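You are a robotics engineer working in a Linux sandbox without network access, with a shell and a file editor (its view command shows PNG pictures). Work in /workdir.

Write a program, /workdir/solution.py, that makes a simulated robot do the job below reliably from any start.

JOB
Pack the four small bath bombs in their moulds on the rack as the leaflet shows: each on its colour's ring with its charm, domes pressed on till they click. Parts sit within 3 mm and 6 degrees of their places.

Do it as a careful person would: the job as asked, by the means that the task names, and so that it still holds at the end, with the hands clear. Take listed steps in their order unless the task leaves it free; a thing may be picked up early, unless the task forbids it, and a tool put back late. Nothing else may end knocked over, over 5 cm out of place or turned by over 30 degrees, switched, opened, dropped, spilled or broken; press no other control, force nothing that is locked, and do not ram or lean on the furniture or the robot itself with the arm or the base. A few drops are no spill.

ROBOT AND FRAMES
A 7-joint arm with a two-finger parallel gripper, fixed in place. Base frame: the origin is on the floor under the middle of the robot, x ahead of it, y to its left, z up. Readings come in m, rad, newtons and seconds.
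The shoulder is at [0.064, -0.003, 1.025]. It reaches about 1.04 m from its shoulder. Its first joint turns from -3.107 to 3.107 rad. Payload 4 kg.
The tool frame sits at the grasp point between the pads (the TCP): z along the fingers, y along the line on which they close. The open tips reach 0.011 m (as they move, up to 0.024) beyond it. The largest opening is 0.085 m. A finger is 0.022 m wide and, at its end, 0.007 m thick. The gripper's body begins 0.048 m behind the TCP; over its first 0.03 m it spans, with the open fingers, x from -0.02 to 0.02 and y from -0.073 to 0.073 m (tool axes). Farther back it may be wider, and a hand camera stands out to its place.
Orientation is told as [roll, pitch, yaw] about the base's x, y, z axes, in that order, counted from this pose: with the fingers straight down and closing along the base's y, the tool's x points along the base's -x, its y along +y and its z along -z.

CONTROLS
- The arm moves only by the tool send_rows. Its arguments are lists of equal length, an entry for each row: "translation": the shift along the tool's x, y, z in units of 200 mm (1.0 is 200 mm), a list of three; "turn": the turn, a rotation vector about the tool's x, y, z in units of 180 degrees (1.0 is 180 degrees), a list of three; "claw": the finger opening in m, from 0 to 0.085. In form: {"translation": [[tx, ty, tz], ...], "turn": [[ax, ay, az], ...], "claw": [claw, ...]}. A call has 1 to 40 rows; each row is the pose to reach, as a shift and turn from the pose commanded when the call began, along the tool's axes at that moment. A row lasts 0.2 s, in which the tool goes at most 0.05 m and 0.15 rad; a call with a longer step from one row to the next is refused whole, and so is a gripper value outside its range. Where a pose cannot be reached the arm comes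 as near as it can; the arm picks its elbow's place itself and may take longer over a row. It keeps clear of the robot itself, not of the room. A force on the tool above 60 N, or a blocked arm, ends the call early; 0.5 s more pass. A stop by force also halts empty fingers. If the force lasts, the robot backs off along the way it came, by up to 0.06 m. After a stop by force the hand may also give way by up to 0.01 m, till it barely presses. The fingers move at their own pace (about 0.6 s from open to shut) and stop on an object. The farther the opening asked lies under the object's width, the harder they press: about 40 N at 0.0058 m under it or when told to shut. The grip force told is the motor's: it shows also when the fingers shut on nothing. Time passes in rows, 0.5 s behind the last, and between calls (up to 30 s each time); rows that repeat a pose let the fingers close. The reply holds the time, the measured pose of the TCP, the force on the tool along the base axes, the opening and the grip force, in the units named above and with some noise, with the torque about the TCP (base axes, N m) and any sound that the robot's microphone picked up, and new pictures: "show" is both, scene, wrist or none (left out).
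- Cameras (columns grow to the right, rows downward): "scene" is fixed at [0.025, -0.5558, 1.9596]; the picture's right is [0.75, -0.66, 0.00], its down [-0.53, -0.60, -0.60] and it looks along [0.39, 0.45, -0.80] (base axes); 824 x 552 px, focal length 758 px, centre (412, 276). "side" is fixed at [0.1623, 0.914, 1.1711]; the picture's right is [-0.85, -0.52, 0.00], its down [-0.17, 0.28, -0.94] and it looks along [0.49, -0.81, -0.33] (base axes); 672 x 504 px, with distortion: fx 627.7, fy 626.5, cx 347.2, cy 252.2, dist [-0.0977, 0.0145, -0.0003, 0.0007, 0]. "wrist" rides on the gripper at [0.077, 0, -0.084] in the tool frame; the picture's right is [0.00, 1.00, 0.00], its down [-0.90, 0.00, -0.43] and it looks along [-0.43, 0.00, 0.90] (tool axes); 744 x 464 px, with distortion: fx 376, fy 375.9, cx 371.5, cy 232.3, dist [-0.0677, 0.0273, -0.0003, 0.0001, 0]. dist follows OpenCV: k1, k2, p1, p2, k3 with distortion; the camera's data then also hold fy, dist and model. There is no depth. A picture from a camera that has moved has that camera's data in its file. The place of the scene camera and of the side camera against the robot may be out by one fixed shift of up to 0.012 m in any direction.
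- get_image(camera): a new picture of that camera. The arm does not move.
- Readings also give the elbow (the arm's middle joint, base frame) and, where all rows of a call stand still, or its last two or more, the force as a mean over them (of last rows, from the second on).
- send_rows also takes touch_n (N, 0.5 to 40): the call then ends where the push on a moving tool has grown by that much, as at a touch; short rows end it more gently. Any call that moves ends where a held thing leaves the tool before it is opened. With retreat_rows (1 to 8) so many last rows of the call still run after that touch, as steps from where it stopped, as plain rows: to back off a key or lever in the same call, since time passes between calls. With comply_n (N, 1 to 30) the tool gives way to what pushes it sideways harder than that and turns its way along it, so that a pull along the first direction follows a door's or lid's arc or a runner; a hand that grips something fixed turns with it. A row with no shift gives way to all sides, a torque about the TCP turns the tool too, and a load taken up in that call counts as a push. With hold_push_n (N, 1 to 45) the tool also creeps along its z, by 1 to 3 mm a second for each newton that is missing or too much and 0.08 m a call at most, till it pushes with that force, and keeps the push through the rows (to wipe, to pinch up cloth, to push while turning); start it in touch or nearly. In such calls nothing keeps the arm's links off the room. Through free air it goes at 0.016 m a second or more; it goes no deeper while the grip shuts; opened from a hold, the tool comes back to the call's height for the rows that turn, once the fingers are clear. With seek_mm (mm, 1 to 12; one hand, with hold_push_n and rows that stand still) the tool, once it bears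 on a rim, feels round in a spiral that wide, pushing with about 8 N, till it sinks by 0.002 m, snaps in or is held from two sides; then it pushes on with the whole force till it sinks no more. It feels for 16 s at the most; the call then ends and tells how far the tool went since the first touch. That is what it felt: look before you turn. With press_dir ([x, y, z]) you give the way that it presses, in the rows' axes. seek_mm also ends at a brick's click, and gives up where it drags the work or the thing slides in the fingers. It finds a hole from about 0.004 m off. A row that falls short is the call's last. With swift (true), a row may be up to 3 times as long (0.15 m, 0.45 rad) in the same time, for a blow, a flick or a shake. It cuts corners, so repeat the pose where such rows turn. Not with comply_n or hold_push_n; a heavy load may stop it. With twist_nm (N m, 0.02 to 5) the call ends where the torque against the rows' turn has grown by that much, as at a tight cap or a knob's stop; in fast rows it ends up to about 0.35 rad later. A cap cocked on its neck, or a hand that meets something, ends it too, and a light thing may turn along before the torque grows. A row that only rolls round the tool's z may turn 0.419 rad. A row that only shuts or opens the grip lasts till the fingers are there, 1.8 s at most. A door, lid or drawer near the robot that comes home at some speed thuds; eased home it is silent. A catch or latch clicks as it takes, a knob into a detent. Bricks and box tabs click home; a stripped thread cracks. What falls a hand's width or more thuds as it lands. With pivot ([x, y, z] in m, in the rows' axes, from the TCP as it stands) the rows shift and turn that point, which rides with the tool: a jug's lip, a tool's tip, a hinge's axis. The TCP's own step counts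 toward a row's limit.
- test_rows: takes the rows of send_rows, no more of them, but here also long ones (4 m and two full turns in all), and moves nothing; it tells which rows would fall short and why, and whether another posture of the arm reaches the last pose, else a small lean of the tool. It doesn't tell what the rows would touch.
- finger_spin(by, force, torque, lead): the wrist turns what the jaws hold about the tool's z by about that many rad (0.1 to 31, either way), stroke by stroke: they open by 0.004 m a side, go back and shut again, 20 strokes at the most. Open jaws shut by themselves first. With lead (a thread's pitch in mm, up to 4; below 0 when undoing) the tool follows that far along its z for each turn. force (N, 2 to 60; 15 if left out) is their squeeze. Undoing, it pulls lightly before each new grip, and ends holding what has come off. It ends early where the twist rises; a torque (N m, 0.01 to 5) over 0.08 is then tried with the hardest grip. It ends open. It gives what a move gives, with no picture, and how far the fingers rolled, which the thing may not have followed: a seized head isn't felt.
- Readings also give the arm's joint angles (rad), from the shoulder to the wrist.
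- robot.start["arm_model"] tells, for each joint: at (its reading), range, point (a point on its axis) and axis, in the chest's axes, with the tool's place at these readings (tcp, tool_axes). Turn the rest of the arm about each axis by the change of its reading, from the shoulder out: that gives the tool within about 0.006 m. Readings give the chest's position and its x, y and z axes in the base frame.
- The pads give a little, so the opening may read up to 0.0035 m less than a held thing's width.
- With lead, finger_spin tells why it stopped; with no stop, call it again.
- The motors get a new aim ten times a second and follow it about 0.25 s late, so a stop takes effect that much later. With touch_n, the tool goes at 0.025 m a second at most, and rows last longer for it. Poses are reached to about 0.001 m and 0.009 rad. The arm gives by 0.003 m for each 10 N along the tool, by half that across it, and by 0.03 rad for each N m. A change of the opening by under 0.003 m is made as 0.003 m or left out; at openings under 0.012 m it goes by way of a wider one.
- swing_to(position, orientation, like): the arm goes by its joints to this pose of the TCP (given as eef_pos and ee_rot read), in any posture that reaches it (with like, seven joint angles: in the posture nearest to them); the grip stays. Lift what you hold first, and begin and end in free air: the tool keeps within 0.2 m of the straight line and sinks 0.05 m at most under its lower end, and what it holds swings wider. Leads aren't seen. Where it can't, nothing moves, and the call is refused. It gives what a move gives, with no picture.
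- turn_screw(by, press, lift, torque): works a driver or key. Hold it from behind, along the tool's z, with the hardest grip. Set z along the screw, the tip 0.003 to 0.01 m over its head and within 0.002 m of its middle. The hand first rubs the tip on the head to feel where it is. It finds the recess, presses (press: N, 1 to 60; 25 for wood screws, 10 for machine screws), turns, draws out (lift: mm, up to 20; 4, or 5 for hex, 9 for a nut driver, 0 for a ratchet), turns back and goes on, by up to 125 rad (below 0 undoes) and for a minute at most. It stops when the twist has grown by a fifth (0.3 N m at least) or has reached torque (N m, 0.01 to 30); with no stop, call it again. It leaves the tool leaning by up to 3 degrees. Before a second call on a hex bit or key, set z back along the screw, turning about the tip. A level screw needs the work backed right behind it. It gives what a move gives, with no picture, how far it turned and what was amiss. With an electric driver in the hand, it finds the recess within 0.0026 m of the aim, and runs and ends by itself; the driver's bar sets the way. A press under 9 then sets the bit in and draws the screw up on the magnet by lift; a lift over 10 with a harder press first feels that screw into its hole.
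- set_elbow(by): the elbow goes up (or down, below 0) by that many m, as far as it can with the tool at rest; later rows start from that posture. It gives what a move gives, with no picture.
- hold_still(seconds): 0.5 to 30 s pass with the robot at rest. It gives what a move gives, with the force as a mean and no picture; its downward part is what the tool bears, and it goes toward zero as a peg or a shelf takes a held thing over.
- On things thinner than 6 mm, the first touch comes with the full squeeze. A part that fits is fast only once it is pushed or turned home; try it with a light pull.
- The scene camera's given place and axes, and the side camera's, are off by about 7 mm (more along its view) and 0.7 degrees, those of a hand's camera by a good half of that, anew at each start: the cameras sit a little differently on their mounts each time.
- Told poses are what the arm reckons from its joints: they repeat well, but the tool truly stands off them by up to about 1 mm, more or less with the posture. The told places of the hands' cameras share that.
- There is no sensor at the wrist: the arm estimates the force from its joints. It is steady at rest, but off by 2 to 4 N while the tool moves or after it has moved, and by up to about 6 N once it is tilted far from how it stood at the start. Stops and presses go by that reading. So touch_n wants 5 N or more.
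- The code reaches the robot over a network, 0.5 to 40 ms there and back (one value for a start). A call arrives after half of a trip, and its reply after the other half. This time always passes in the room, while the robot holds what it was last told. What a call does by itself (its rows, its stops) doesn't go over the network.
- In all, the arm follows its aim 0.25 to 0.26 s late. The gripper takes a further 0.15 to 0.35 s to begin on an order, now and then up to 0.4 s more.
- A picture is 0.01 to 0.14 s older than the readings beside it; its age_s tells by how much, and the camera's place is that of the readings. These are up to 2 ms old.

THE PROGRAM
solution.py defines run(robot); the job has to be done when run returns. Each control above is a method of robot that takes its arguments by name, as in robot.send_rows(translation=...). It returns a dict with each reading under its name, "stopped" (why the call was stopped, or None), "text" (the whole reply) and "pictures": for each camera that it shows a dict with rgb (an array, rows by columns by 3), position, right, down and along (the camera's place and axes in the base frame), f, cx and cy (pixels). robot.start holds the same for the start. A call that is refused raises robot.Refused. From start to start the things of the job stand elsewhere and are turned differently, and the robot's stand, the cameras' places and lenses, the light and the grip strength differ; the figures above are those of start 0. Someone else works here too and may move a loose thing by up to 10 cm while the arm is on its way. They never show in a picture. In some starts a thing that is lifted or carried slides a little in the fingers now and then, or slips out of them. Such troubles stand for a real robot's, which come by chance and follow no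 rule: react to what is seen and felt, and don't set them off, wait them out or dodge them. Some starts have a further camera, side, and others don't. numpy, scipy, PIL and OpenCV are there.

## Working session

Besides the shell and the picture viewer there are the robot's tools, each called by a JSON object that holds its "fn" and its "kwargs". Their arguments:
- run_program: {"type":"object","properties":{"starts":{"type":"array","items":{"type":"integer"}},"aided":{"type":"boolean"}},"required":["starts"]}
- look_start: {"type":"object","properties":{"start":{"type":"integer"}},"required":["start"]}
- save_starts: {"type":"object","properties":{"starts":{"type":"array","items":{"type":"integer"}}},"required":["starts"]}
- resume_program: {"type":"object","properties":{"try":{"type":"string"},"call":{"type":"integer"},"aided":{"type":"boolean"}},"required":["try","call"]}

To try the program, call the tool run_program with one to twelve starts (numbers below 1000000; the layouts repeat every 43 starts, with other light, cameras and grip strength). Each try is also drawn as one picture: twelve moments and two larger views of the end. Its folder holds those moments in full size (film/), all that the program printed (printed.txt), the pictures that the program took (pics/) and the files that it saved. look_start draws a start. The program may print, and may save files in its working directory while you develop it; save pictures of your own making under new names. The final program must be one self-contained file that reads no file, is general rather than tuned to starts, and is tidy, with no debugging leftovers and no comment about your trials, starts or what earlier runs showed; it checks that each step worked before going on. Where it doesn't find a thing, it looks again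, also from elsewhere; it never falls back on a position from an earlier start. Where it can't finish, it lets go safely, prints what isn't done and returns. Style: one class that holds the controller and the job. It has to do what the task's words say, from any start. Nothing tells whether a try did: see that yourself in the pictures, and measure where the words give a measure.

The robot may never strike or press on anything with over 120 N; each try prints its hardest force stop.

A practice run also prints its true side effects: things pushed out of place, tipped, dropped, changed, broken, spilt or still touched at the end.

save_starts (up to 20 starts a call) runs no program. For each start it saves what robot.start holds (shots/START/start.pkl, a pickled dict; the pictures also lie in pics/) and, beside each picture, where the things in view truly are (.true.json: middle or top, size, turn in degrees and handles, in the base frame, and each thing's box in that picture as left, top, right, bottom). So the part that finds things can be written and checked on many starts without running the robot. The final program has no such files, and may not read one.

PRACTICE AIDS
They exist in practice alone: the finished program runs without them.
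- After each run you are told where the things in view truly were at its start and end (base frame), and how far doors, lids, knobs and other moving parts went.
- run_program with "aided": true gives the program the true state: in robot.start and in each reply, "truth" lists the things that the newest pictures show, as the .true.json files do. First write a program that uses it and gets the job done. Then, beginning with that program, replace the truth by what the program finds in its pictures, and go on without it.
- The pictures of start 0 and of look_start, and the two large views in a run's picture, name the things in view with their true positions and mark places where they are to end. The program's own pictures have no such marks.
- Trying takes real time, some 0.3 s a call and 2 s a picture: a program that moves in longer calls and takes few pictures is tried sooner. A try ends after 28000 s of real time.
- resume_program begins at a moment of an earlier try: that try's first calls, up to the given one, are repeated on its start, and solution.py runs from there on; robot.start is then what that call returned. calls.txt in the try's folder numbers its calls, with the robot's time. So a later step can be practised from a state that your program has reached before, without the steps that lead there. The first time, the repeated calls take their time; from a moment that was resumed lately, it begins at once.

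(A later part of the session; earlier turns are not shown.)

```bash
cd /workdir; cat src/1_motion.py
```

```text
    def __init__(self, robot):
        self.robot = robot
        self.mount = np.zeros(6)            # how the wrist camera sits off its told pose
        self.white = np.full(3, 190.0)      # what white looks like to it
        self.table = SHOULDER[2] - 0.28     # only aims the first look; measured on the rack
        self.rack = self.tray = self.leaflet = None
        self.parts, self.keep_outs, self.models, self.offsets = [], [], {}, []
        self.held, self.clicks, self.done = None, 0, set()
        self.absorb(robot.start)
        self.claw = min(self.width, OPEN)

    # ------------------------------------------------------------------ the arm

    def absorb(self, reply):
        """Take in a reply's readings. The tool's place is kept in step with the camera's."""
        R = Rotation.from_euler("xyz", reply["ee_rot"]).as_matrix() @ FINGERS_DOWN
        self.picture = (reply.get("pictures") or {}).get("wrist")
        if self.picture is not None:
            self.offsets.append(self.picture["position"] - (reply["eef_pos"] + R @ CAMERA_AT))
        self.tool = pose(reply["eef_pos"] + np.mean(self.offsets or [0 * UP], 0), R)
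        self.width, self.grip, self.force = reply["width"], reply["grasp_force"], np.array(reply["ft_force"])
        self.stopped = reply.get("stopped")
        heard = [line for line in reply.get("text", "").splitlines() if line.startswith("heard")]
        self.clicks += any("snap" in line or "click" in line for line in heard)

    @staticmethod
    def tip(width):
        """How far the fingertips reach beyond the TCP at this opening."""
        return np.sqrt(0.0575 ** 2 - (width / 2 - 0.0055) ** 2) - 0.033

    @staticmethod
    def posture(p, R):
        """The elbow-up joint angles for tool poses, and how far the wrist is from the shoulder."""
        x, y, z = np.moveaxis(p - HAND * R[..., 2] - SHOULDER, -1, 0)
        reach, q1 = np.sqrt(x * x + y * y + z * z), np.arctan2(y, x)
        q4 = np.arccos(np.clip((reach ** 2 - UPPER_ARM ** 2 - FOREARM ** 2) / (2 * UPPER_ARM * FOREARM), -1, 1))
        q2 = np.arctan2(np.hypot(x, y), z) - np.arctan2(FOREARM * np.sin(q4), UPPER_ARM + FOREARM * np.cos(q4))
        out = np.stack([np.cos(q1), np.sin(q1), 0 * q1], -1)
        across = np.cross(UP, out)
        forearm = out * np.sin(q2 + q4)[..., None] + UP * np.cos(q2 + q4)[..., None]
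        in_tool = (forearm[..., None] * R).sum(-2)
        q5 = -np.arctan2((across * R[..., 2]).sum(-1), (np.cross(across, forearm) * R[..., 2]).sum(-1))
        q6, q7 = np.arccos(np.clip(in_tool[..., 2], -1, 1)), np.arctan2(in_tool[..., 1], in_tool[..., 0])
        return np.stack([q1, q2, 0 * q1, q4, q5, q6, q7], -1), reach

    def slack(self, p, R):
        """How far tool poses are from the arm's limits: 0 at a limit, 1 and more where it moves freely."""
        q, reach = self.posture(p, R)
        return np.min([(0.732 - reach) / 0.035, (reach - 0.265) / 0.05, (1.9 - abs(q[..., 4])) / 0.6,
                       (2.06 - q[..., 5]) / 0.2, (q[..., 5] - 0.25) / 0.4, (3.05 - abs(q[..., 6])) / 0.4], 0)

    @staticmethod
    def line(start, goal, step, long_way=False):
        """Places and axes of the rows of a straight move; the turn about the vertical may go the long way round."""
        first, last = start.R @ FINGERS_DOWN, goal.R @ FINGERS_DOWN
        lean, relean = lean_to(first[:, 2]), lean_to(last[:, 2]) - lean_to(first[:, 2])
        turn = wrap(heading(last) - heading(first))
        turn -= long_way * np.copysign(2 * np.pi, turn)
        count = int(max(np.linalg.norm(goal.p - start.p) / step, (abs(turn) + np.linalg.norm(relean)) / 0.14)) + 1
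        share = np.arange(1, count + 1)[:, None] / count
        return (start.p + (goal.p - start.p) * share,
                rot(lean + relean * share) @ rot(UP * (heading(first) + turn * share)) @ FINGERS_DOWN)

    def follow(self, places, turns, **options):
        """Send rows through these poses, with the options on the last call. False if the arm was stopped."""
        for k in range(0, len(places), 40):
            p, R = places[k:k + 40], turns[k:k + 40]
            self.absorb(self.robot.send_rows(
                translation=((p - self.tool.p) @ self.tool.R / 0.2).tolist(),
                turn=(rotvec(self.tool.R.T @ R) / np.pi).tolist(), claw=[float(self.claw)] * len(p),
                **(options if k + 40 >= len(places) else {})))
            if self.stopped:
                return False
        return True

    def move(self, goal, step=0.02, **options):
        return self.follow(*self.line(self.tool, goal, step), **options)

    def rise(self, height):
        return self.move(pose(self.tool.p + UP * height, self.tool.R))

    def set_claw(self, opening):
        self.claw = np.clip(opening, 0, OPEN)
        self.follow(np.tile(self.tool.p, (3, 1)), np.tile(self.tool.R, (3, 1, 1)))

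    def route(self, goal, opening):
        """The rows of the lowest way to a pose that keeps clear of things and within the arm's limits."""
        start, obstacles, best = self.tool, self.obstacles(), None
        for lift, back, long_way in sorted(combinations([0, 0.02, 0.045, 0.08, 0.13, 0.2], [0, 0.06, 0.13], [0, 1]).tolist(),
                                           key=lambda way: way[0] + way[1]):
            z = max(start.p[2], goal.p[2]) + lift
            corners = [pose([end.p[0] - shift, end.p[1], z], end.R)
                       for end, shift in ((start, 0), (start, back), (goal, back), (goal, 0))]
            legs = [self.line(a, b, 0.035, long_way and k == 2)
                    for k, (a, b) in enumerate(zip([start] + corners, corners + [goal]))]
            places, turns = (np.concatenate(rows) for rows in zip(*legs))
            if abs(np.diff(self.posture(places, turns)[0][:, 6])).max() > 2:
                continue
            level = slice(len(legs[0][0]) - 1, -len(legs[4][0]))
            gap = self.hand_gap(places[level], turns[level], opening, obstacles, 0.01).min()
            if self.held is not None:
                load = places[level, None] + self.held.points @ np.swapaxes(turns[level], 1, 2)
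                gap = min(gap, self.gap(load, obstacles).min())
            fault = max(0.01 - gap, 0) / 0.01 + 3 * max(-self.slack(places, turns).min(), 0)
            if best is None or fault < best[0] - 0.05:
                best = fault, places, turns
            if fault == 0:
                break
        return best[1:] if best else self.line(start, goal, 0.035)

    def travel(self, goal, opening=None, **options):
        """Go to a pose in free air. False if the arm was stopped or did not get there."""
        self.claw = self.claw if opening is None else min(opening, OPEN)
        for _ in range(2):
            if not self.follow(*self.route(goal, max(self.claw, self.width)), **options):
                return False
            if np.linalg.norm(self.tool.p - goal.p) < 0.005 and np.linalg.norm(rotvec(self.tool.R.T @ goal.R)) < 0.05:
                return True
            self.go_home()
        return False

    def go_home(self):
        """Rise clear of everything and take up the elbow-up posture over the table."""
        home = pose([0.5, 0.0, SHOULDER[2] + 0.075], rot(UP * -25 * DEG) @ rot([0, 15 * DEG, 0]) @ FINGERS_DOWN)
        self.rise(np.clip(home.p[2] - self.tool.p[2], 0, 0.08))
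        self.move(pose([min(self.tool.p[0], home.p[0]), self.tool.p[1], home.p[2]], self.tool.R), 0.035)
        self.absorb(self.robot.swing_to(
            position=home.p.tolist(), orientation=Rotation.from_matrix(home.R @ FINGERS_DOWN).as_euler("xyz").tolist(),
            like=self.posture(home.p, home.R)[0].tolist()))

    # ------------------------------------------------------------------ keeping clear

    def block(self, at, half, height, corner=0.0, rounded=0.0):
        """An obstacle that stands on the table: a box, its upright edges or all its edges rounded."""
        return Record(p=np.append(at.p[:2], self.table), R=at.R, corner=corner, rounded=rounded,
                      half=np.append(np.subtract(half, corner + rounded) * np.ones(2), height - rounded))

    def obstacles(self, without=None):
        found = [self.block(pose(SHOULDER), 5.0, 0.0)]
        if self.rack:
            found.append(self.block(self.rack, RACK_HALF, RACK_HEIGHT))
        if self.tray:
            found.append(self.block(self.tray, TRAY_HALF, TRAY_FLOOR))
            found.append(self.block(pose(placed(self.tray, np.array([STRIP_AT, 0, 0])), self.tray.R), STRIP_HALF, STRIP_TOP))
            for side in circle(1.0, count=4).round():
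                wall = pose(placed(self.tray, side * np.append(TRAY_HALF - 2.5 * MM, 0)), self.tray.R)
                found.append(self.block(wall, np.where(side[:2], 3 * MM, TRAY_HALF), TRAY_RIM + 0.5 * MM))
        if self.leaflet:
            found.append(Record(p=placed(self.leaflet, np.append(LEAFLET_MIDDLE, -0.15)), R=self.leaflet.R,
                                half=np.append(LEAFLET_HALF, 0.15), corner=0.0, rounded=3 * MM))
        for part in self.parts:
            if part is not without and (self.held is None or part is not self.held.part):
                kind = self.kind(part.name)
                radius = RADIUS[kind]
                top = part.p[2] - self.table + (HALF_HEIGHT[kind] if tilt(part.R) < 0.2 else max(radius, HALF_HEIGHT[kind]))
                rounded = {"ball": 0.7 * radius, "dome": radius}.get(kind, 0.0) * (tilt(part.R) < 0.2)
                found.append(self.block(pose(part.p), radius, top, radius - rounded, rounded))
        return found

    @staticmethod
    def gap(points, obstacles, radii=0.0):
        """Signed distances of points, or of balls round them, from the nearest obstacle."""
        least = np.full(points.shape[:-1], 1.0)
        for thing in obstacles:
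            beyond = abs((points - thing.p) @ thing.R) - thing.half
            side = corner_gap(beyond[..., 0], beyond[..., 1]) - thing.corner
            least = np.minimum(least, corner_gap(side, beyond[..., 2]) - thing.rounded)
        return least - radii

    def hand_gap(self, places, turns, opening, obstacles, allowance=0.0):
        """How clear the hand is of the obstacles at each pose; the arm's bulk is let off by the allowance."""
        opening = np.broadcast_to(opening, len(places))[:, None]
        fingers = np.stack(np.broadcast_arrays(
            FINGER[:, 0], FINGER[:, 1] + np.sign(FINGER[:, 1]) * opening / 2, FINGER[:, 2] + self.tip(opening)), -1)
        points = np.concatenate([fingers, np.broadcast_to(BULK[:, :3], (len(places), len(BULK), 3))], 1)
        return self.gap(places[:, None] + points @ np.swapaxes(turns, 1, 2), obstacles,
                        np.append(FINGER[:, 3], BULK[:, 3] - allowance / 2)).min(1)
```

```bash
cd /workdir; cat src/2_vision.py
```

```text
    # ------------------------------------------------------------------ pictures

    def develop(self, picture):
        """Turn a wrist picture into a shot: the image, its camera, and where the fingers hide it."""
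        u, _, vt = np.linalg.svd(np.array([picture["right"], picture["down"], picture["along"]]).T)
        shot = Record(raw=picture["rgb"], told=pose(picture["position"], u @ vt), maps={},
                      focal=np.array([picture["f"], picture.get("fy", picture["f"])]),
                      centre=np.array([picture["cx"], picture["cy"]]),
                      lens=np.array(picture.get("dist", np.zeros(5)), float))
        shot.eye = self.mounted(shot, self.mount)
        along = shot.eye.R[:, 2]
        shot.middle = shot.eye.p + along * (self.table - shot.eye.p[2]) / min(along[2], -0.3)
        shot.free = np.zeros(shot.raw.shape[:2], np.float32)
        shot.free[4:-4, 4:-4] = 1
        half, tip = self.width / 2, self.tip(self.width)
        for side in (-1, 1):
            pad = combinations([-0.012, 0.012], [half - 0.001, half + 0.009], [tip + 0.001, tip - 0.05])
            link = combinations([-0.02, 0.02], [half + 0.004, half + 0.02], [tip - 0.03, tip - 0.07])
            knuckle = combinations([-0.02, 0.02], [0.08], [-0.04, -0.06])
            for corners in (pad, np.vstack([link, knuckle])):
                pixels = self.project(shot, placed(self.tool, corners * [1, side, 1]))
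                cv2.fillConvexPoly(shot.free, cv2.convexHull(pixels.round().astype(np.int32)), 0)
        return shot

    @staticmethod
    def mounted(shot, mount):
        """The camera's pose, corrected by how it sits on its mount."""
        return pose(placed(shot.told, mount[:3]), shot.told.R @ rot(mount[3:6]))

    @staticmethod
    def project(shot, points, eye=None):
        eye = eye or shot.eye
        local = (points - eye.p) @ eye.R
        flat = np.clip(local[..., :2] / np.maximum(local[..., 2:], 1e-3), -2, 2)
        r2 = (flat * flat).sum(-1, keepdims=True)
        return shot.centre + shot.focal * flat * (1 + r2 * (shot.lens[0] + r2 * shot.lens[1]))

    @staticmethod
    def rays(shot, pixels):
        flat = bent = (pixels - shot.centre) / shot.focal
        for _ in range(5):
            r2 = (flat * flat).sum(-1, keepdims=True)
            flat = bent / (1 + r2 * (shot.lens[0] + r2 * shot.lens[1]))
        return unit(np.concatenate([flat, np.ones_like(r2)], -1)) @ shot.eye.R.T

    def feature(self, shot, name):
        """A map of the picture: a colour's likelihood, a ring's chroma, paleness, brightness or bright lines."""
        if name in shot.maps:
            return shot.maps[name]
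        if name == "rgb":
            result = cv2.GaussianBlur(shot.raw / self.white.astype(np.float32), (0, 0), 0.9)
        elif name == "hsv":
            result = cv2.cvtColor(self.feature(shot, "rgb"), cv2.COLOR_RGB2HSV)
        elif name == "contrast":
            result = np.log(self.feature(shot, "rgb") + 0.1)
        elif name == "dark":
            result = -self.feature(shot, "contrast").mean(2)
        elif name == "pale":
            result = self.feature(shot, "contrast").min(2)
        elif name == "lines":
            tops = cv2.morphologyEx(self.feature(shot, "pale"), cv2.MORPH_TOPHAT, np.ones((7, 7)))
            result = cv2.GaussianBlur(ramp(tops, 0.03, 0.15), (0, 0), 1.0)
        elif name in RINGS:
            rgb = self.feature(shot, "rgb")
            pure = cv2.cvtColor(np.float32([[[COLOURS[name + " ring"][0] % 360, 1, 1]]]), cv2.COLOR_HSV2RGB)[0, 0]
            result = rgb @ unit(pure - pure.mean()) / (cv2.blur(rgb.max(2), (25, 25)) + 0.05)
        else:
            result = self.likeness(self.feature(shot, "hsv"), *COLOURS[name])
        shot.maps[name] = result.astype(np.float32)
        return shot.maps[name]

    @staticmethod
    def likeness(hsv, hue, tolerance, least, most):
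        h, s, v = cv2.split(hsv)
        return (ramp(abs(wrap(h - hue, 360)), tolerance + 3, tolerance - 3) * ramp(v, 0.04, 0.1)
                * ramp(s, least - 0.07, least + 0.07) * ramp(s, most + 0.07, most - 0.07))

    def vote(self, shot, name, spots, points):
        """For a template of points put at each spot: the feature's mean there, and the share in view."""
        pixels = self.project(shot, spots[:, None] + points)
        free = sample(shot.free, pixels)
        return (sample(self.feature(shot, name), pixels) * free).sum(1) / (free.sum(1) + 1e-6), free.mean(1)

    def trace(self, shot, reach, loop, name, mark, shown=True):
        """Look across a closed curve, within reach pixels, for a feature's ridge, outward fall or any edge."""
        pixels = self.project(shot, loop)
        along = np.roll(pixels, -1, 0) - np.roll(pixels, 1, 0)
        normal = unit(along[:, ::-1] * [1, -1])
        normal *= np.sign((normal * (pixels - pixels.mean(0))).sum())
        offsets = np.arange(-reach - 3, reach + 3.1, 0.5)
        across = pixels[:, None] + offsets[:, None] * normal[:, None]
        profile = sample(self.feature(shot, name), across)
        if mark == "ridge":
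            answer = 2.5 * (profile[:, 6:-6] - np.maximum(profile[:, :-12], profile[:, 12:]))
        elif mark == "fall":
            answer = profile[:, 3:-9] - profile[:, 9:-3]
        else:
            answer = np.linalg.norm(profile[:, 3:-9] - profile[:, 9:-3], axis=2)
        offsets = offsets[6:-6]
        best = offsets[(answer * (1 - 0.5 * (offsets / reach) ** 2)).argmax(1)]
        answer = answer * (abs(offsets - best[:, None]) <= 2.5)
        strength = answer.max(1)
        weight = np.maximum(answer - strength[:, None] / 2, 1e-9)
        shift = weight @ offsets / weight.sum(1)
        free = shown & (sample(shot.free, across).min(1) > 0.5)
        return Record(pixels=pixels + shift[:, None] * normal, normal=normal, free=free,
                      strength=strength, found=free & (strength > 0.07))

    def fit_curves(self, shots, curves, spread, reaches, start=0.0, eye=lambda shot, x: shot.eye):
        """Fit a model's curves to the shots; curves(x, shot) lists (loop, feature, mark).

        Gives the change x of the model, and the share of the curves in view that the pictures bear out.
        """
        def misses(x):
            loops = [(shot, curve[0]) for shot in shots for curve in curves(x, shot)]
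            return np.concatenate([((self.project(shot, loop, eye(shot, x)) - t.pixels) * t.normal).sum(1)[t.found]
                                   for (shot, loop), t in zip(loops, traces)])

        x = np.zeros(len(spread)) + start
        for reach in reaches:
            traces = [self.trace(Record(**{**vars(shot), "eye": eye(shot, x)}), reach, *curve)
                      for shot in shots for curve in curves(x, shot)]
            x = solve(lambda y: misses(y) / max(0.7, reach / 4), x, np.asarray(spread))
        free = np.concatenate([t.free for t in traces])
        return x, (abs(misses(x)) < 1.0).sum() / max(free.sum(), 0.4 * len(free))

    # ------------------------------------------------------------------ rack, tray and leaflet

    def spot_rack(self, shot, heights):
        """Search a picture for the four rings lying level at one of these heights."""
        step, best = 4 * MM, Record(score=0.45, pose=None)
        for z in heights:
            span = np.arange(-0.3, 0.3, step)
            spots = combinations(shot.middle[0] + span, shot.middle[1] + span, [z])
            maps = {}
            for colour in RINGS:
                ring = self.vote(shot, colour + " ring", spots, circle(34 * MM, count=12))[0]
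                beyond = self.vote(shot, colour + " ring", spots, circle(43 * MM, count=12))[0]
                maps[colour] = (ring - beyond).reshape(len(span), -1).astype(np.float32)
            for yaw in np.arange(0, 360, 3) * DEG:
                R, total = rot(UP * yaw), 0
                for colour, votes in maps.items():
                    dx, dy, _ = R @ RINGS[colour] / step
                    total = total + cv2.warpAffine(votes, np.array([[1, 0, -dy], [0, 1, -dx]]), votes.shape) / 4
                if total.max() > best.score:
                    best = Record(score=total.max(), pose=pose(spots[total.argmax()], R))
        return best.pose

    @staticmethod
    def ring_curves(rack, scale=1.0):
        return [(placed(rack, (circle(RING_OUTER) + at) * scale), colour, "fall") for colour, at in RINGS.items()]

    def fit_rack(self, shot, guess):
        x, support = self.fit_curves([shot], lambda x, _: self.ring_curves(nudged(guess, x)),
                                     [0.02, 0.02, 1e-4, 1e-4, 1e-4, 0.2], (8, 4, 3))
        return pose(guess.p + x[:3] * [1, 1, 0], rot(UP * x[5]) @ guess.R), support

    def fit_mount(self, shots, rack, height_spread):
        """Find how the camera sits on its mount from several pictures of the rings."""
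        x, support = self.fit_curves(shots, lambda x, _: self.ring_curves(nudged(rack, x)),
                                     [0.02, 0.02, height_spread, 1e-5, 1e-5, 0.2] + [0.006] * 3 + [0.01] * 3,
                                     (16, 12, 8, 4, 3), eye=lambda shot, x: self.mounted(shot, self.mount + x[6:]))
        self.mount = self.mount + x[6:]
        for shot in shots:
            shot.eye = self.mounted(shot, self.mount)
        return nudged(rack, x), support

    def balance_white(self, shot, rack):
        pixels = self.project(shot, placed(rack, np.vstack([circle(5 * MM), circle(12 * MM)])))
        self.white = np.median(sample(shot.raw, pixels), 0)
        shot.maps.clear()

    @staticmethod
    def tray_outline(margin=0.0):
        edge = circle(1.0, count=160)[:, :2] * TRAY_HALF
        edge = edge / abs(edge / TRAY_HALF).max(1, keepdims=True)
        core = np.clip(edge, TRAY_CORNER - TRAY_HALF, TRAY_HALF - TRAY_CORNER)
        return np.c_[core + unit(edge - core) * (TRAY_CORNER + margin), np.zeros(len(edge))]

    def fit_tray(self, shot, guess):
        x, support = self.fit_curves(
            [shot], lambda x, _: [(placed(nudged(guess, x), self.tray_outline()), "pale", "fall")],
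            [0.01, 0.01, 1e-5, 1e-5, 1e-5, 0.1], (10, 5, 3))
        return nudged(guess, x) if support > 0.4 else None

    def spot_tray(self, shot):
        """Search a picture for the white tray that holds the balls and charms."""
        spots = self.floor_spots(shot.middle, 0.2, 8 * MM, [self.table + TRAY_RIM])
        inner, outer = self.tray_outline(-7 * MM)[::5], self.tray_outline(7 * MM)[::5]
        best = Record(score=0.5, pose=None)
        for yaw in np.arange(-30, 31, 3) * DEG:
            R = rot(UP * yaw)
            inside, share = self.vote(shot, "pale", spots, inner @ R.T)
            score = (inside - self.vote(shot, "pale", spots, outer @ R.T)[0]) * np.minimum(share / 0.8, 1)
            if score.max() > best.score:
                best = Record(score=score.max(), pose=pose(spots[score.argmax()], R))
        return best.pose and self.fit_tray(shot, best.pose)

    def spot_leaflet(self, shot):
        """Search a picture for the leaflet's panel of four rings; its z axis points out of the face."""
        R = rot(UP * -90 * DEG) @ rot([90 * DEG - LEAFLET_LEAN, 0, 0])
        spots = self.floor_spots(shot.middle, 0.35, 4 * MM, [self.table + PANEL_HEIGHT])
        score = 0
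        for colour, at in RINGS.items():
            points = (circle(34 * MM, count=10) + at) * PANEL_SCALE @ R.T
            score = score + np.prod(self.vote(shot, colour + " ring", spots, points), 0) ** 0.5 / 4
        guess = pose(spots[score.argmax()], R)
        x, support = self.fit_curves([shot], lambda x, _: self.ring_curves(nudged(guess, x), PANEL_SCALE),
                                     [0.02, 0.02, 1e-5, 1e-5, 1e-5, 0.2], (6, 4, 3))
        return nudged(guess, x) if score.max() > 0.55 and support > 0.6 else None

    def behind_leaflet(self, shot, spots):
        if self.leaflet is None:
            return np.zeros(len(spots), bool)
        eye, local = (shot.eye.p - self.leaflet.p) @ self.leaflet.R, (spots - self.leaflet.p) @ self.leaflet.R
        on_face = eye + (local - eye) * eye[2] / (eye[2] - local[:, 2:])
        return (local[:, 2] < 0) & (abs(on_face[:, :2] - LEAFLET_MIDDLE) < LEAFLET_HALF).all(1)

    @staticmethod
    def floor_spots(middle, radius, step, heights):
        span = np.arange(-radius, radius, step)
        spots = combinations(span, span, heights)
        return spots[np.hypot(spots[:, 0], spots[:, 1]) < radius] + middle * [1, 1, 0]
```

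```bash
cd /workdir; cat src/3_parts.py
```

```text
    # ------------------------------------------------------------------ the parts in pictures

    @staticmethod
    def kind(name):
        return "charm" if name in SYMMETRY else name.split()[-1]

    def spot_parts(self, name, shots, middle, radius):
        """Places within radius of middle where the shots show a part of this name, the likeliest first."""
        kind = self.kind(name)
        if kind in RIMS:
            feature, step, least, heights = "lines", 2.5 * MM, 0.3, HALF_HEIGHT[kind] + np.array([0, TRAY_FLOOR])
            inner = circle(*RIMS[kind], 20)
            outer = inner[::2] * [0.8, 0.8, 1]
        elif kind == "ball":
            feature, step, least, heights = name, 5 * MM, 0.55, np.array([25, 42, 65]) * MM
            inner, outer = np.vstack([circle(8 * MM, 0, 6), circle(18 * MM, 0, 10)]), circle(36 * MM, 0, 12)
        else:
            feature, step, least, heights = name, 4 * MM, 0.4, np.array([8, 20, 35, 50, 66]) * MM
            inner, outer = circle(4 * MM, 3 * MM, 8), circle(22 * MM, 0, 10)
        spots = self.floor_spots(middle, radius, step, self.table + heights)
        total, views = 0, 0
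        for shot in shots:
            inside, share = self.vote(shot, feature, spots, inner)
            seen = (share > 0.7) & ~self.behind_leaflet(shot, spots)
            total, views = total + seen * (inside - 0.6 * self.vote(shot, feature, spots, outer)[0]), views + seen
        score = total / np.maximum(views, 1) * (1 - 0.25 / np.maximum(views, 1)) - 0.5 * (spots[:, 2] - self.table)
        places = []
        while score.max() > least and len(places) < 6:
            places.append(spots[score.argmax()])
            score[np.linalg.norm((spots - places[-1])[:, :2], axis=1) < 45 * MM] = 0
        return places

    def fit_part(self, name, shots, guess, spread, search=False):
        """The part's pose near a guess, or None if the shots don't show it there.

        spread says how far off the guess may be, in place and turn; with search, any turn is tried.
        """
        kind = self.kind(name)
        if kind in RIMS:
            return self.fit_rim(kind, shots, guess, spread)
        if kind == "ball":
            return self.fit_ball(name, shots, guess, spread)
        return self.fit_charm(name, shots, guess, spread, search)

    def fit_rim(self, kind, shots, guess, spread):
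        """Cups and domes show as the bright line of their rim."""
        x, support = self.fit_curves(
            shots, lambda x, _: [(placed(nudged(guess, x), circle(*RIMS[kind], 72)), "pale", "ridge")],
            spread, (7, 4, 3, 2))
        return Record(**vars(nudged(guess, x)), support=support) if support > 0.55 else None

    @staticmethod
    def ball_outline(shot, ball):
        towards = shot.eye.p - ball.p
        sine = BALL_RADIUS / np.linalg.norm(towards)
        out = circle(np.sqrt(1 - sine ** 2), sine) @ rot(lean_to(unit(towards))).T
        return ball.p + out * np.interp(np.arcsin(out @ ball.R[:, 2]), *BALL_PROFILE)[:, None]

    def spot_hole(self, shots, centre):
        """The axes of a ball whose hole shows as a dark disc in the shots, or None."""
        turns = rot(lean_to(self.directions(3000)))
        axes, total, views = turns[:, :, 2], 0, 0
        for shot in shots:
            inner, outer = (self.project(shot, centre + circle(radius, BALL_RADIUS, 16) @ np.swapaxes(turns, 1, 2))
                            for radius in (HOLE_RADIUS - 1.2 * MM, HOLE_RADIUS + 1.2 * MM))
            dark = self.feature(shot, "dark")
            facing = (unit(shot.eye.p - centre - BALL_RADIUS * axes) * axes).sum(1)
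            seen = (facing > 0.4) & (sample(shot.free, outer).min(1) > 0.5)
            total = total + seen * np.clip(sample(dark, inner) - sample(dark, outer), -0.1, 0.15).mean(1)
            views = views + seen
        score = total / np.maximum(views, 1)
        return turns[score.argmax()] if score.max() > 0.07 else None

    def fit_ball(self, name, shots, guess, spread):
        """A ball's place comes from its outline, its axis from its hole; a hole not seen is taken to face away."""
        def curves(x, shot):
            moved = nudged(ball, x)
            hole = placed(moved, circle(HOLE_RADIUS, BALL_RADIUS, 32))
            in_sight = turn is not None and unit(shot.eye.p - hole[0]) @ ball.R[:, 2] > 0.35
            return [(self.ball_outline(shot, moved), "contrast", "edge"), (hole, "dark", "fall", in_sight)]

        x, _ = self.fit_curves(shots, lambda x, shot: [(self.ball_outline(shot, pose(guess.p + x, guess.R)), name, "fall")],
                               spread[:3], (12, 6, 4))
        centre = guess.p + x
        turn = self.spot_hole(shots, centre)
        away = rot(lean_to(-unit(sum(unit(shot.eye.p - centre) for shot in shots))))
        ball = pose(guess.p, away if turn is None else turn)
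        x, support = self.fit_curves(shots, curves, list(spread[:3]) + [0.1] * 3, (4, 3, 2), np.append(x, [0, 0, 0]))
        ball = nudged(ball, x)
        fill = np.array([self.vote(shot, name, ball.p[None], 0.75 * (self.ball_outline(shot, ball) - ball.p))
                         for shot in shots])
        if support < 0.45 or fill.prod(1).sum() < 0.6 * fill[:, 1].sum():
            return None
        return Record(**vars(ball), support=support, sure=turn is not None)

    @staticmethod
    def directions(count):
        """Unit vectors spread evenly over the sphere."""
        z = 1 - 2 * np.arange(count) / (count - 1)
        angle = np.arange(count) * np.pi * (3 - np.sqrt(5))
        return np.c_[np.sqrt(1 - z * z) * np.cos(angle), np.sqrt(1 - z * z) * np.sin(angle), z]

    @staticmethod
    def charm_outline(name):
        t = np.linspace(0, 2 * np.pi, 72, endpoint=False)
        if name == "heart":
            y = 13 * np.cos(t) - 5 * np.cos(2 * t) - 2 * np.cos(3 * t) - np.cos(4 * t)
            return np.c_[12.4 * np.sin(t) ** 3, 0.775 * y + 1] * MM
        if name == "flower":
            off = wrap(t, np.pi / 3)
            radius = 8.5 * np.cos(off) + np.sqrt(4.3 ** 2 - (8.5 * np.sin(off)) ** 2)
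            return np.c_[np.cos(t), np.sin(t)] * radius[:, None] * MM
        if name == "star":
            return circle(1.0, count=10)[:, 1::-1] * np.tile([13.2, 7.7], 5)[:, None] * MM
        side = np.array([(9.8, 4.3), (5, 7.6), (-0.8, 7.6), (-5.2, 5), (-8.3, 2.5), (-13, 7)])
        return np.vstack([(12.3, 0), side, (-11.7, 0), side[::-1] * [1, -1]]) * MM

    def charm_model(self, name):
        """A charm is a plate on a peg: the plate's two edges, a map of the distance to it, and its outer points."""
        if name not in self.models:
            plate = np.zeros((501, 501), np.uint8)
            cv2.fillPoly(plate, [(self.charm_outline(name) * 1e4 + 250).round().astype(np.int32)], 255)
            plate = (cv2.GaussianBlur(plate, (0, 0), 5) > 120).astype(np.uint8)
            inside, outside = (cv2.distanceTransform(m, cv2.DIST_L2, cv2.DIST_MASK_PRECISE) for m in (plate, 1 - plate))
            outline = (cv2.findContours(plate, cv2.RETR_EXTERNAL, cv2.CHAIN_APPROX_NONE)[0][0][::10, 0] - 250) * 1e-4
            edges = [np.c_[outline, np.full(len(outline), z)] for z in (0.3 * MM, PLATE - 0.3 * MM)]
            hull = cv2.convexHull(outline.astype(np.float32), returnPoints=False).ravel()
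            self.models[name] = Record(edges=edges, gaps=(outside - inside).astype(float) * 1e-4, corners=np.vstack(
                [edges[0][hull], edges[1][hull], circle(PEG_RADIUS - 0.5 * MM, -PEG_LENGTH, 12)]))
        return self.models[name]

    def charm_gaps(self, name, charm, points):
        """Signed distances of points from a charm's plate and from its peg."""
        local = (points - charm.p) @ charm.R
        cells = np.moveaxis(local[..., 1::-1], -1, 0) * 1e4 + 250
        side = map_coordinates(self.charm_model(name).gaps, cells, order=1, mode="nearest")
        plate = corner_gap(side + 0.5 * MM, abs(local[..., 2] - PLATE / 2) - PLATE / 2 + 0.5 * MM) - 0.5 * MM
        side = np.hypot(local[..., 0], local[..., 1]) - PEG_RADIUS
        return np.stack([plate, corner_gap(side + MM, abs(local[..., 2]) - PEG_LENGTH + MM) - MM])

    def silhouette(self, shot, name, near):
        """Rays through the outline of the charm-coloured patch at a place, and which of them are its own edge."""
        centre = self.project(shot, near)
        size = 13 * MM * shot.focal[0] / np.linalg.norm(shot.eye.p - near)
        likeness = self.feature(shot, name)
        core = (cv2.circle(np.zeros_like(likeness), centre.astype(int), int(size), 1, -1) * likeness) > 0.25
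        if name == "heart" and core.any():
            # The red table is only a few degrees of hue away, and the light shifts both.
            hsv = self.feature(shot, "hsv")
            limit = np.median(wrap(hsv[core, 0], 360)) + 3.5
            likeness = self.likeness(hsv, limit - 9, *COLOURS[name][1:])
        mask = (cv2.GaussianBlur(likeness, (0, 0), 1) * shot.free > 0.5).astype(np.uint8)
        mask = cv2.morphologyEx(mask, cv2.MORPH_OPEN, cv2.getStructuringElement(cv2.MORPH_ELLIPSE, (3, 3)))
        patches = [c for c in cv2.findContours(mask, cv2.RETR_EXTERNAL, cv2.CHAIN_APPROX_NONE)[0]
                   if 0.4 < cv2.contourArea(c) / size ** 2 < 7 and cv2.pointPolygonTest(c, centre, True) > -size
                   and cv2.arcLength(c, True) < 1.4 * cv2.arcLength(cv2.convexHull(c), True)]
        if not patches:
            return None
        pixels = max(patches, key=cv2.contourArea)[:, 0].astype(float)
        pixels = (np.roll(pixels, 1, 0) + pixels + np.roll(pixels, -1, 0))[::len(pixels) // 70 + 1] / 3
        own = sample(cv2.erode(shot.free, np.ones((5, 5))), pixels) > 0.99
        return Record(shot=shot, pixels=pixels, own=own, rays=self.rays(shot, pixels[own]))

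    def charm_guesses(self, name, views, near):
        """The poses whose outer points best fill the planes that touch the silhouettes."""
        normals, offsets = [0.1 * UP], [0.1 * near[2]]
        for view in views:
            for out in circle(1.0, count=14)[:, :2]:
                k = (view.pixels @ out).argmax()
                if view.own[k]:
                    a, b = self.rays(view.shot, view.pixels[k] + np.array([[out[1], -out[0]], [-out[1], out[0]]]))
                    normals.append(unit(np.cross(b, a)))
                    offsets.append(normals[-1] @ view.shot.eye.p)
        normals = np.array(normals)
        spins = rot(np.arange(0, 360 / SYMMETRY[name], 12)[:, None] * DEG * UP)
        turns = (rot(lean_to(self.directions(200)))[:, None] @ spins).reshape(-1, 3, 3)
        corners = self.charm_model(name).corners.T.astype(np.float32)
        wanted = offsets - ((normals @ turns).astype(np.float32) @ corners).max(2)
        places = wanted @ np.linalg.pinv(normals).T
        misfit = abs(places @ normals.T - wanted).sum(1)
        guesses = []
        for _ in range(12):
            k = misfit.argmin()
            guesses.append(pose(places[k], turns[k]))
            misfit[(turns * turns[k]).sum((1, 2)) > 1 + 2 * np.cos(30 * DEG)] = np.inf
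        return guesses

    def match_charm(self, name, views, guess, spread):
        """Move a charm till the silhouettes' rays graze it; a peg that points down may be hidden in a hole."""
        def misses(x):
            return self.charm_gaps(name, nudged(guess, x), nearest)[piece, every] - x[6]

        rays = np.vstack([view.rays for view in views])
        eyes = np.vstack([np.broadcast_to(view.shot.eye.p, view.rays.shape) for view in views])
        every, x, spread = np.arange(len(rays)), np.zeros(7), np.append(spread, 0.1 * MM)
        for noise in np.array([1.5, 1.5, 1, 0.7, 0.5, 0.4, 0.4, 0.4]) * MM:
            charm = nudged(guess, x)
            depths = ((charm.p - eyes) * rays).sum(1)[:, None] + np.arange(-16, 16.1, 0.8) * MM
            points = eyes[:, None] + depths[..., None] * rays[:, None]
            gaps = self.charm_gaps(name, charm, points)
            plate, peg = gaps.min(2)
            piece = ((peg < plate) & ((abs(peg) < abs(plate)) | (tilt(charm.R) > 30 * DEG))).astype(int)
            nearest = points[every, gaps[piece, every].argmin(1)]
            x = solve(lambda y: misses(y) / noise, x, spread, 1)
        off = abs(misses(x)) / (0.4 * MM)
        return Record(**vars(nudged(guess, x)), misfit=np.log1p(off ** 2).mean(), support=(off < 2).mean())

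    def sharpen_charm(self, name, views, charm, spread):
        """Fit the plate's edges that face the camera to the edges in the pictures."""
        def in_sight(shot, edge):
            points = placed(charm, edge)
            way = points[:, None] + unit(shot.eye.p - points)[:, None] * np.arange(2, 20, 1.5)[:, None] * MM
            return self.charm_gaps(name, charm, way).min((0, 2)) > -0.1 * MM

        edges = {id(view.shot.raw): [(edge, in_sight(view.shot, edge)) for edge in self.charm_model(name).edges]
                 for view in views}
        x, _ = self.fit_curves(
            [view.shot for view in views],
            lambda x, shot: [(placed(nudged(charm, x), edge), "contrast", "edge", shown)
                             for edge, shown in edges[id(shot.raw)]], spread, (2.5, 2, 1.5, 1.5))
        return Record(**{**vars(charm), **vars(nudged(charm, x))})

    def fit_charm(self, name, shots, guess, spread, search):
        views = [self.silhouette(shot, name, guess.p) for shot in shots]
        views = [view for view in views if view and view.own.sum() > 20]
        if not views:
            return None
        starts = [guess]
        if search:
            starts, spread = self.charm_guesses(name, views, guess.p), [0.01] * 3 + [0.5] * 3
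        fits = [self.match_charm(name, views, start, spread) for start in starts]
        if search:
            best = min(fits, key=lambda fit: fit.misfit)
            over = rot([np.pi, 0, 0] if name == "fish" else [0, np.pi, 0])
            fits.append(self.match_charm(name, views, pose(placed(best, PLATE * UP), best.R @ over), spread))
            for fit in fits:
                sunk = self.table - placed(fit, self.charm_model(name).corners)[:, 2].min()
                fit.misfit += max(sunk - 1.5 * MM, 0) / (10 * MM) + self.peg_doubt(name, fit, views)
        best = min(fits, key=lambda fit: fit.misfit)
        best.lead = min((fit.misfit - best.misfit for fit in fits
                         if self.turn_between(name, fit.R, best.R) > 25 * DEG), default=1.0)
        return self.sharpen_charm(name, views, best, spread) if best.support > 0.5 else None

    def peg_doubt(self, name, charm, views):
        """A peg that points up must have the charm's colour, and its edge has to show against the plate."""
        if tilt(charm.R) < 110 * DEG:
            return 0.0
        end = placed(charm, circle(PEG_RADIUS - 0.3 * MM, -PEG_LENGTH, 24))
        core = placed(charm, circle(PEG_RADIUS - 1.5 * MM, -PEG_LENGTH, 12))
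        colour = np.mean([sample(self.feature(v.shot, name), self.project(v.shot, core)).mean() for v in views])
        facing = max(views, key=lambda v: unit(charm.p - v.shot.eye.p) @ charm.R[:, 2]).shot
        edge = np.median(self.trace(facing, 1.5, end, "contrast", "edge").strength)
        return 0.5 * (1 - colour) + 0.4 * ramp(edge, 0.12, 0.05) - 0.1

    @staticmethod
    def turn_between(name, first, second):
        """The least turn that takes a part from one set of axes to the other, as far as one can tell them apart."""
        relative = first.T @ second
        if name not in SYMMETRY:
            return tilt(relative)
        return np.hypot(tilt(relative), wrap(heading(relative), 2 * np.pi / SYMMETRY[name]))
```

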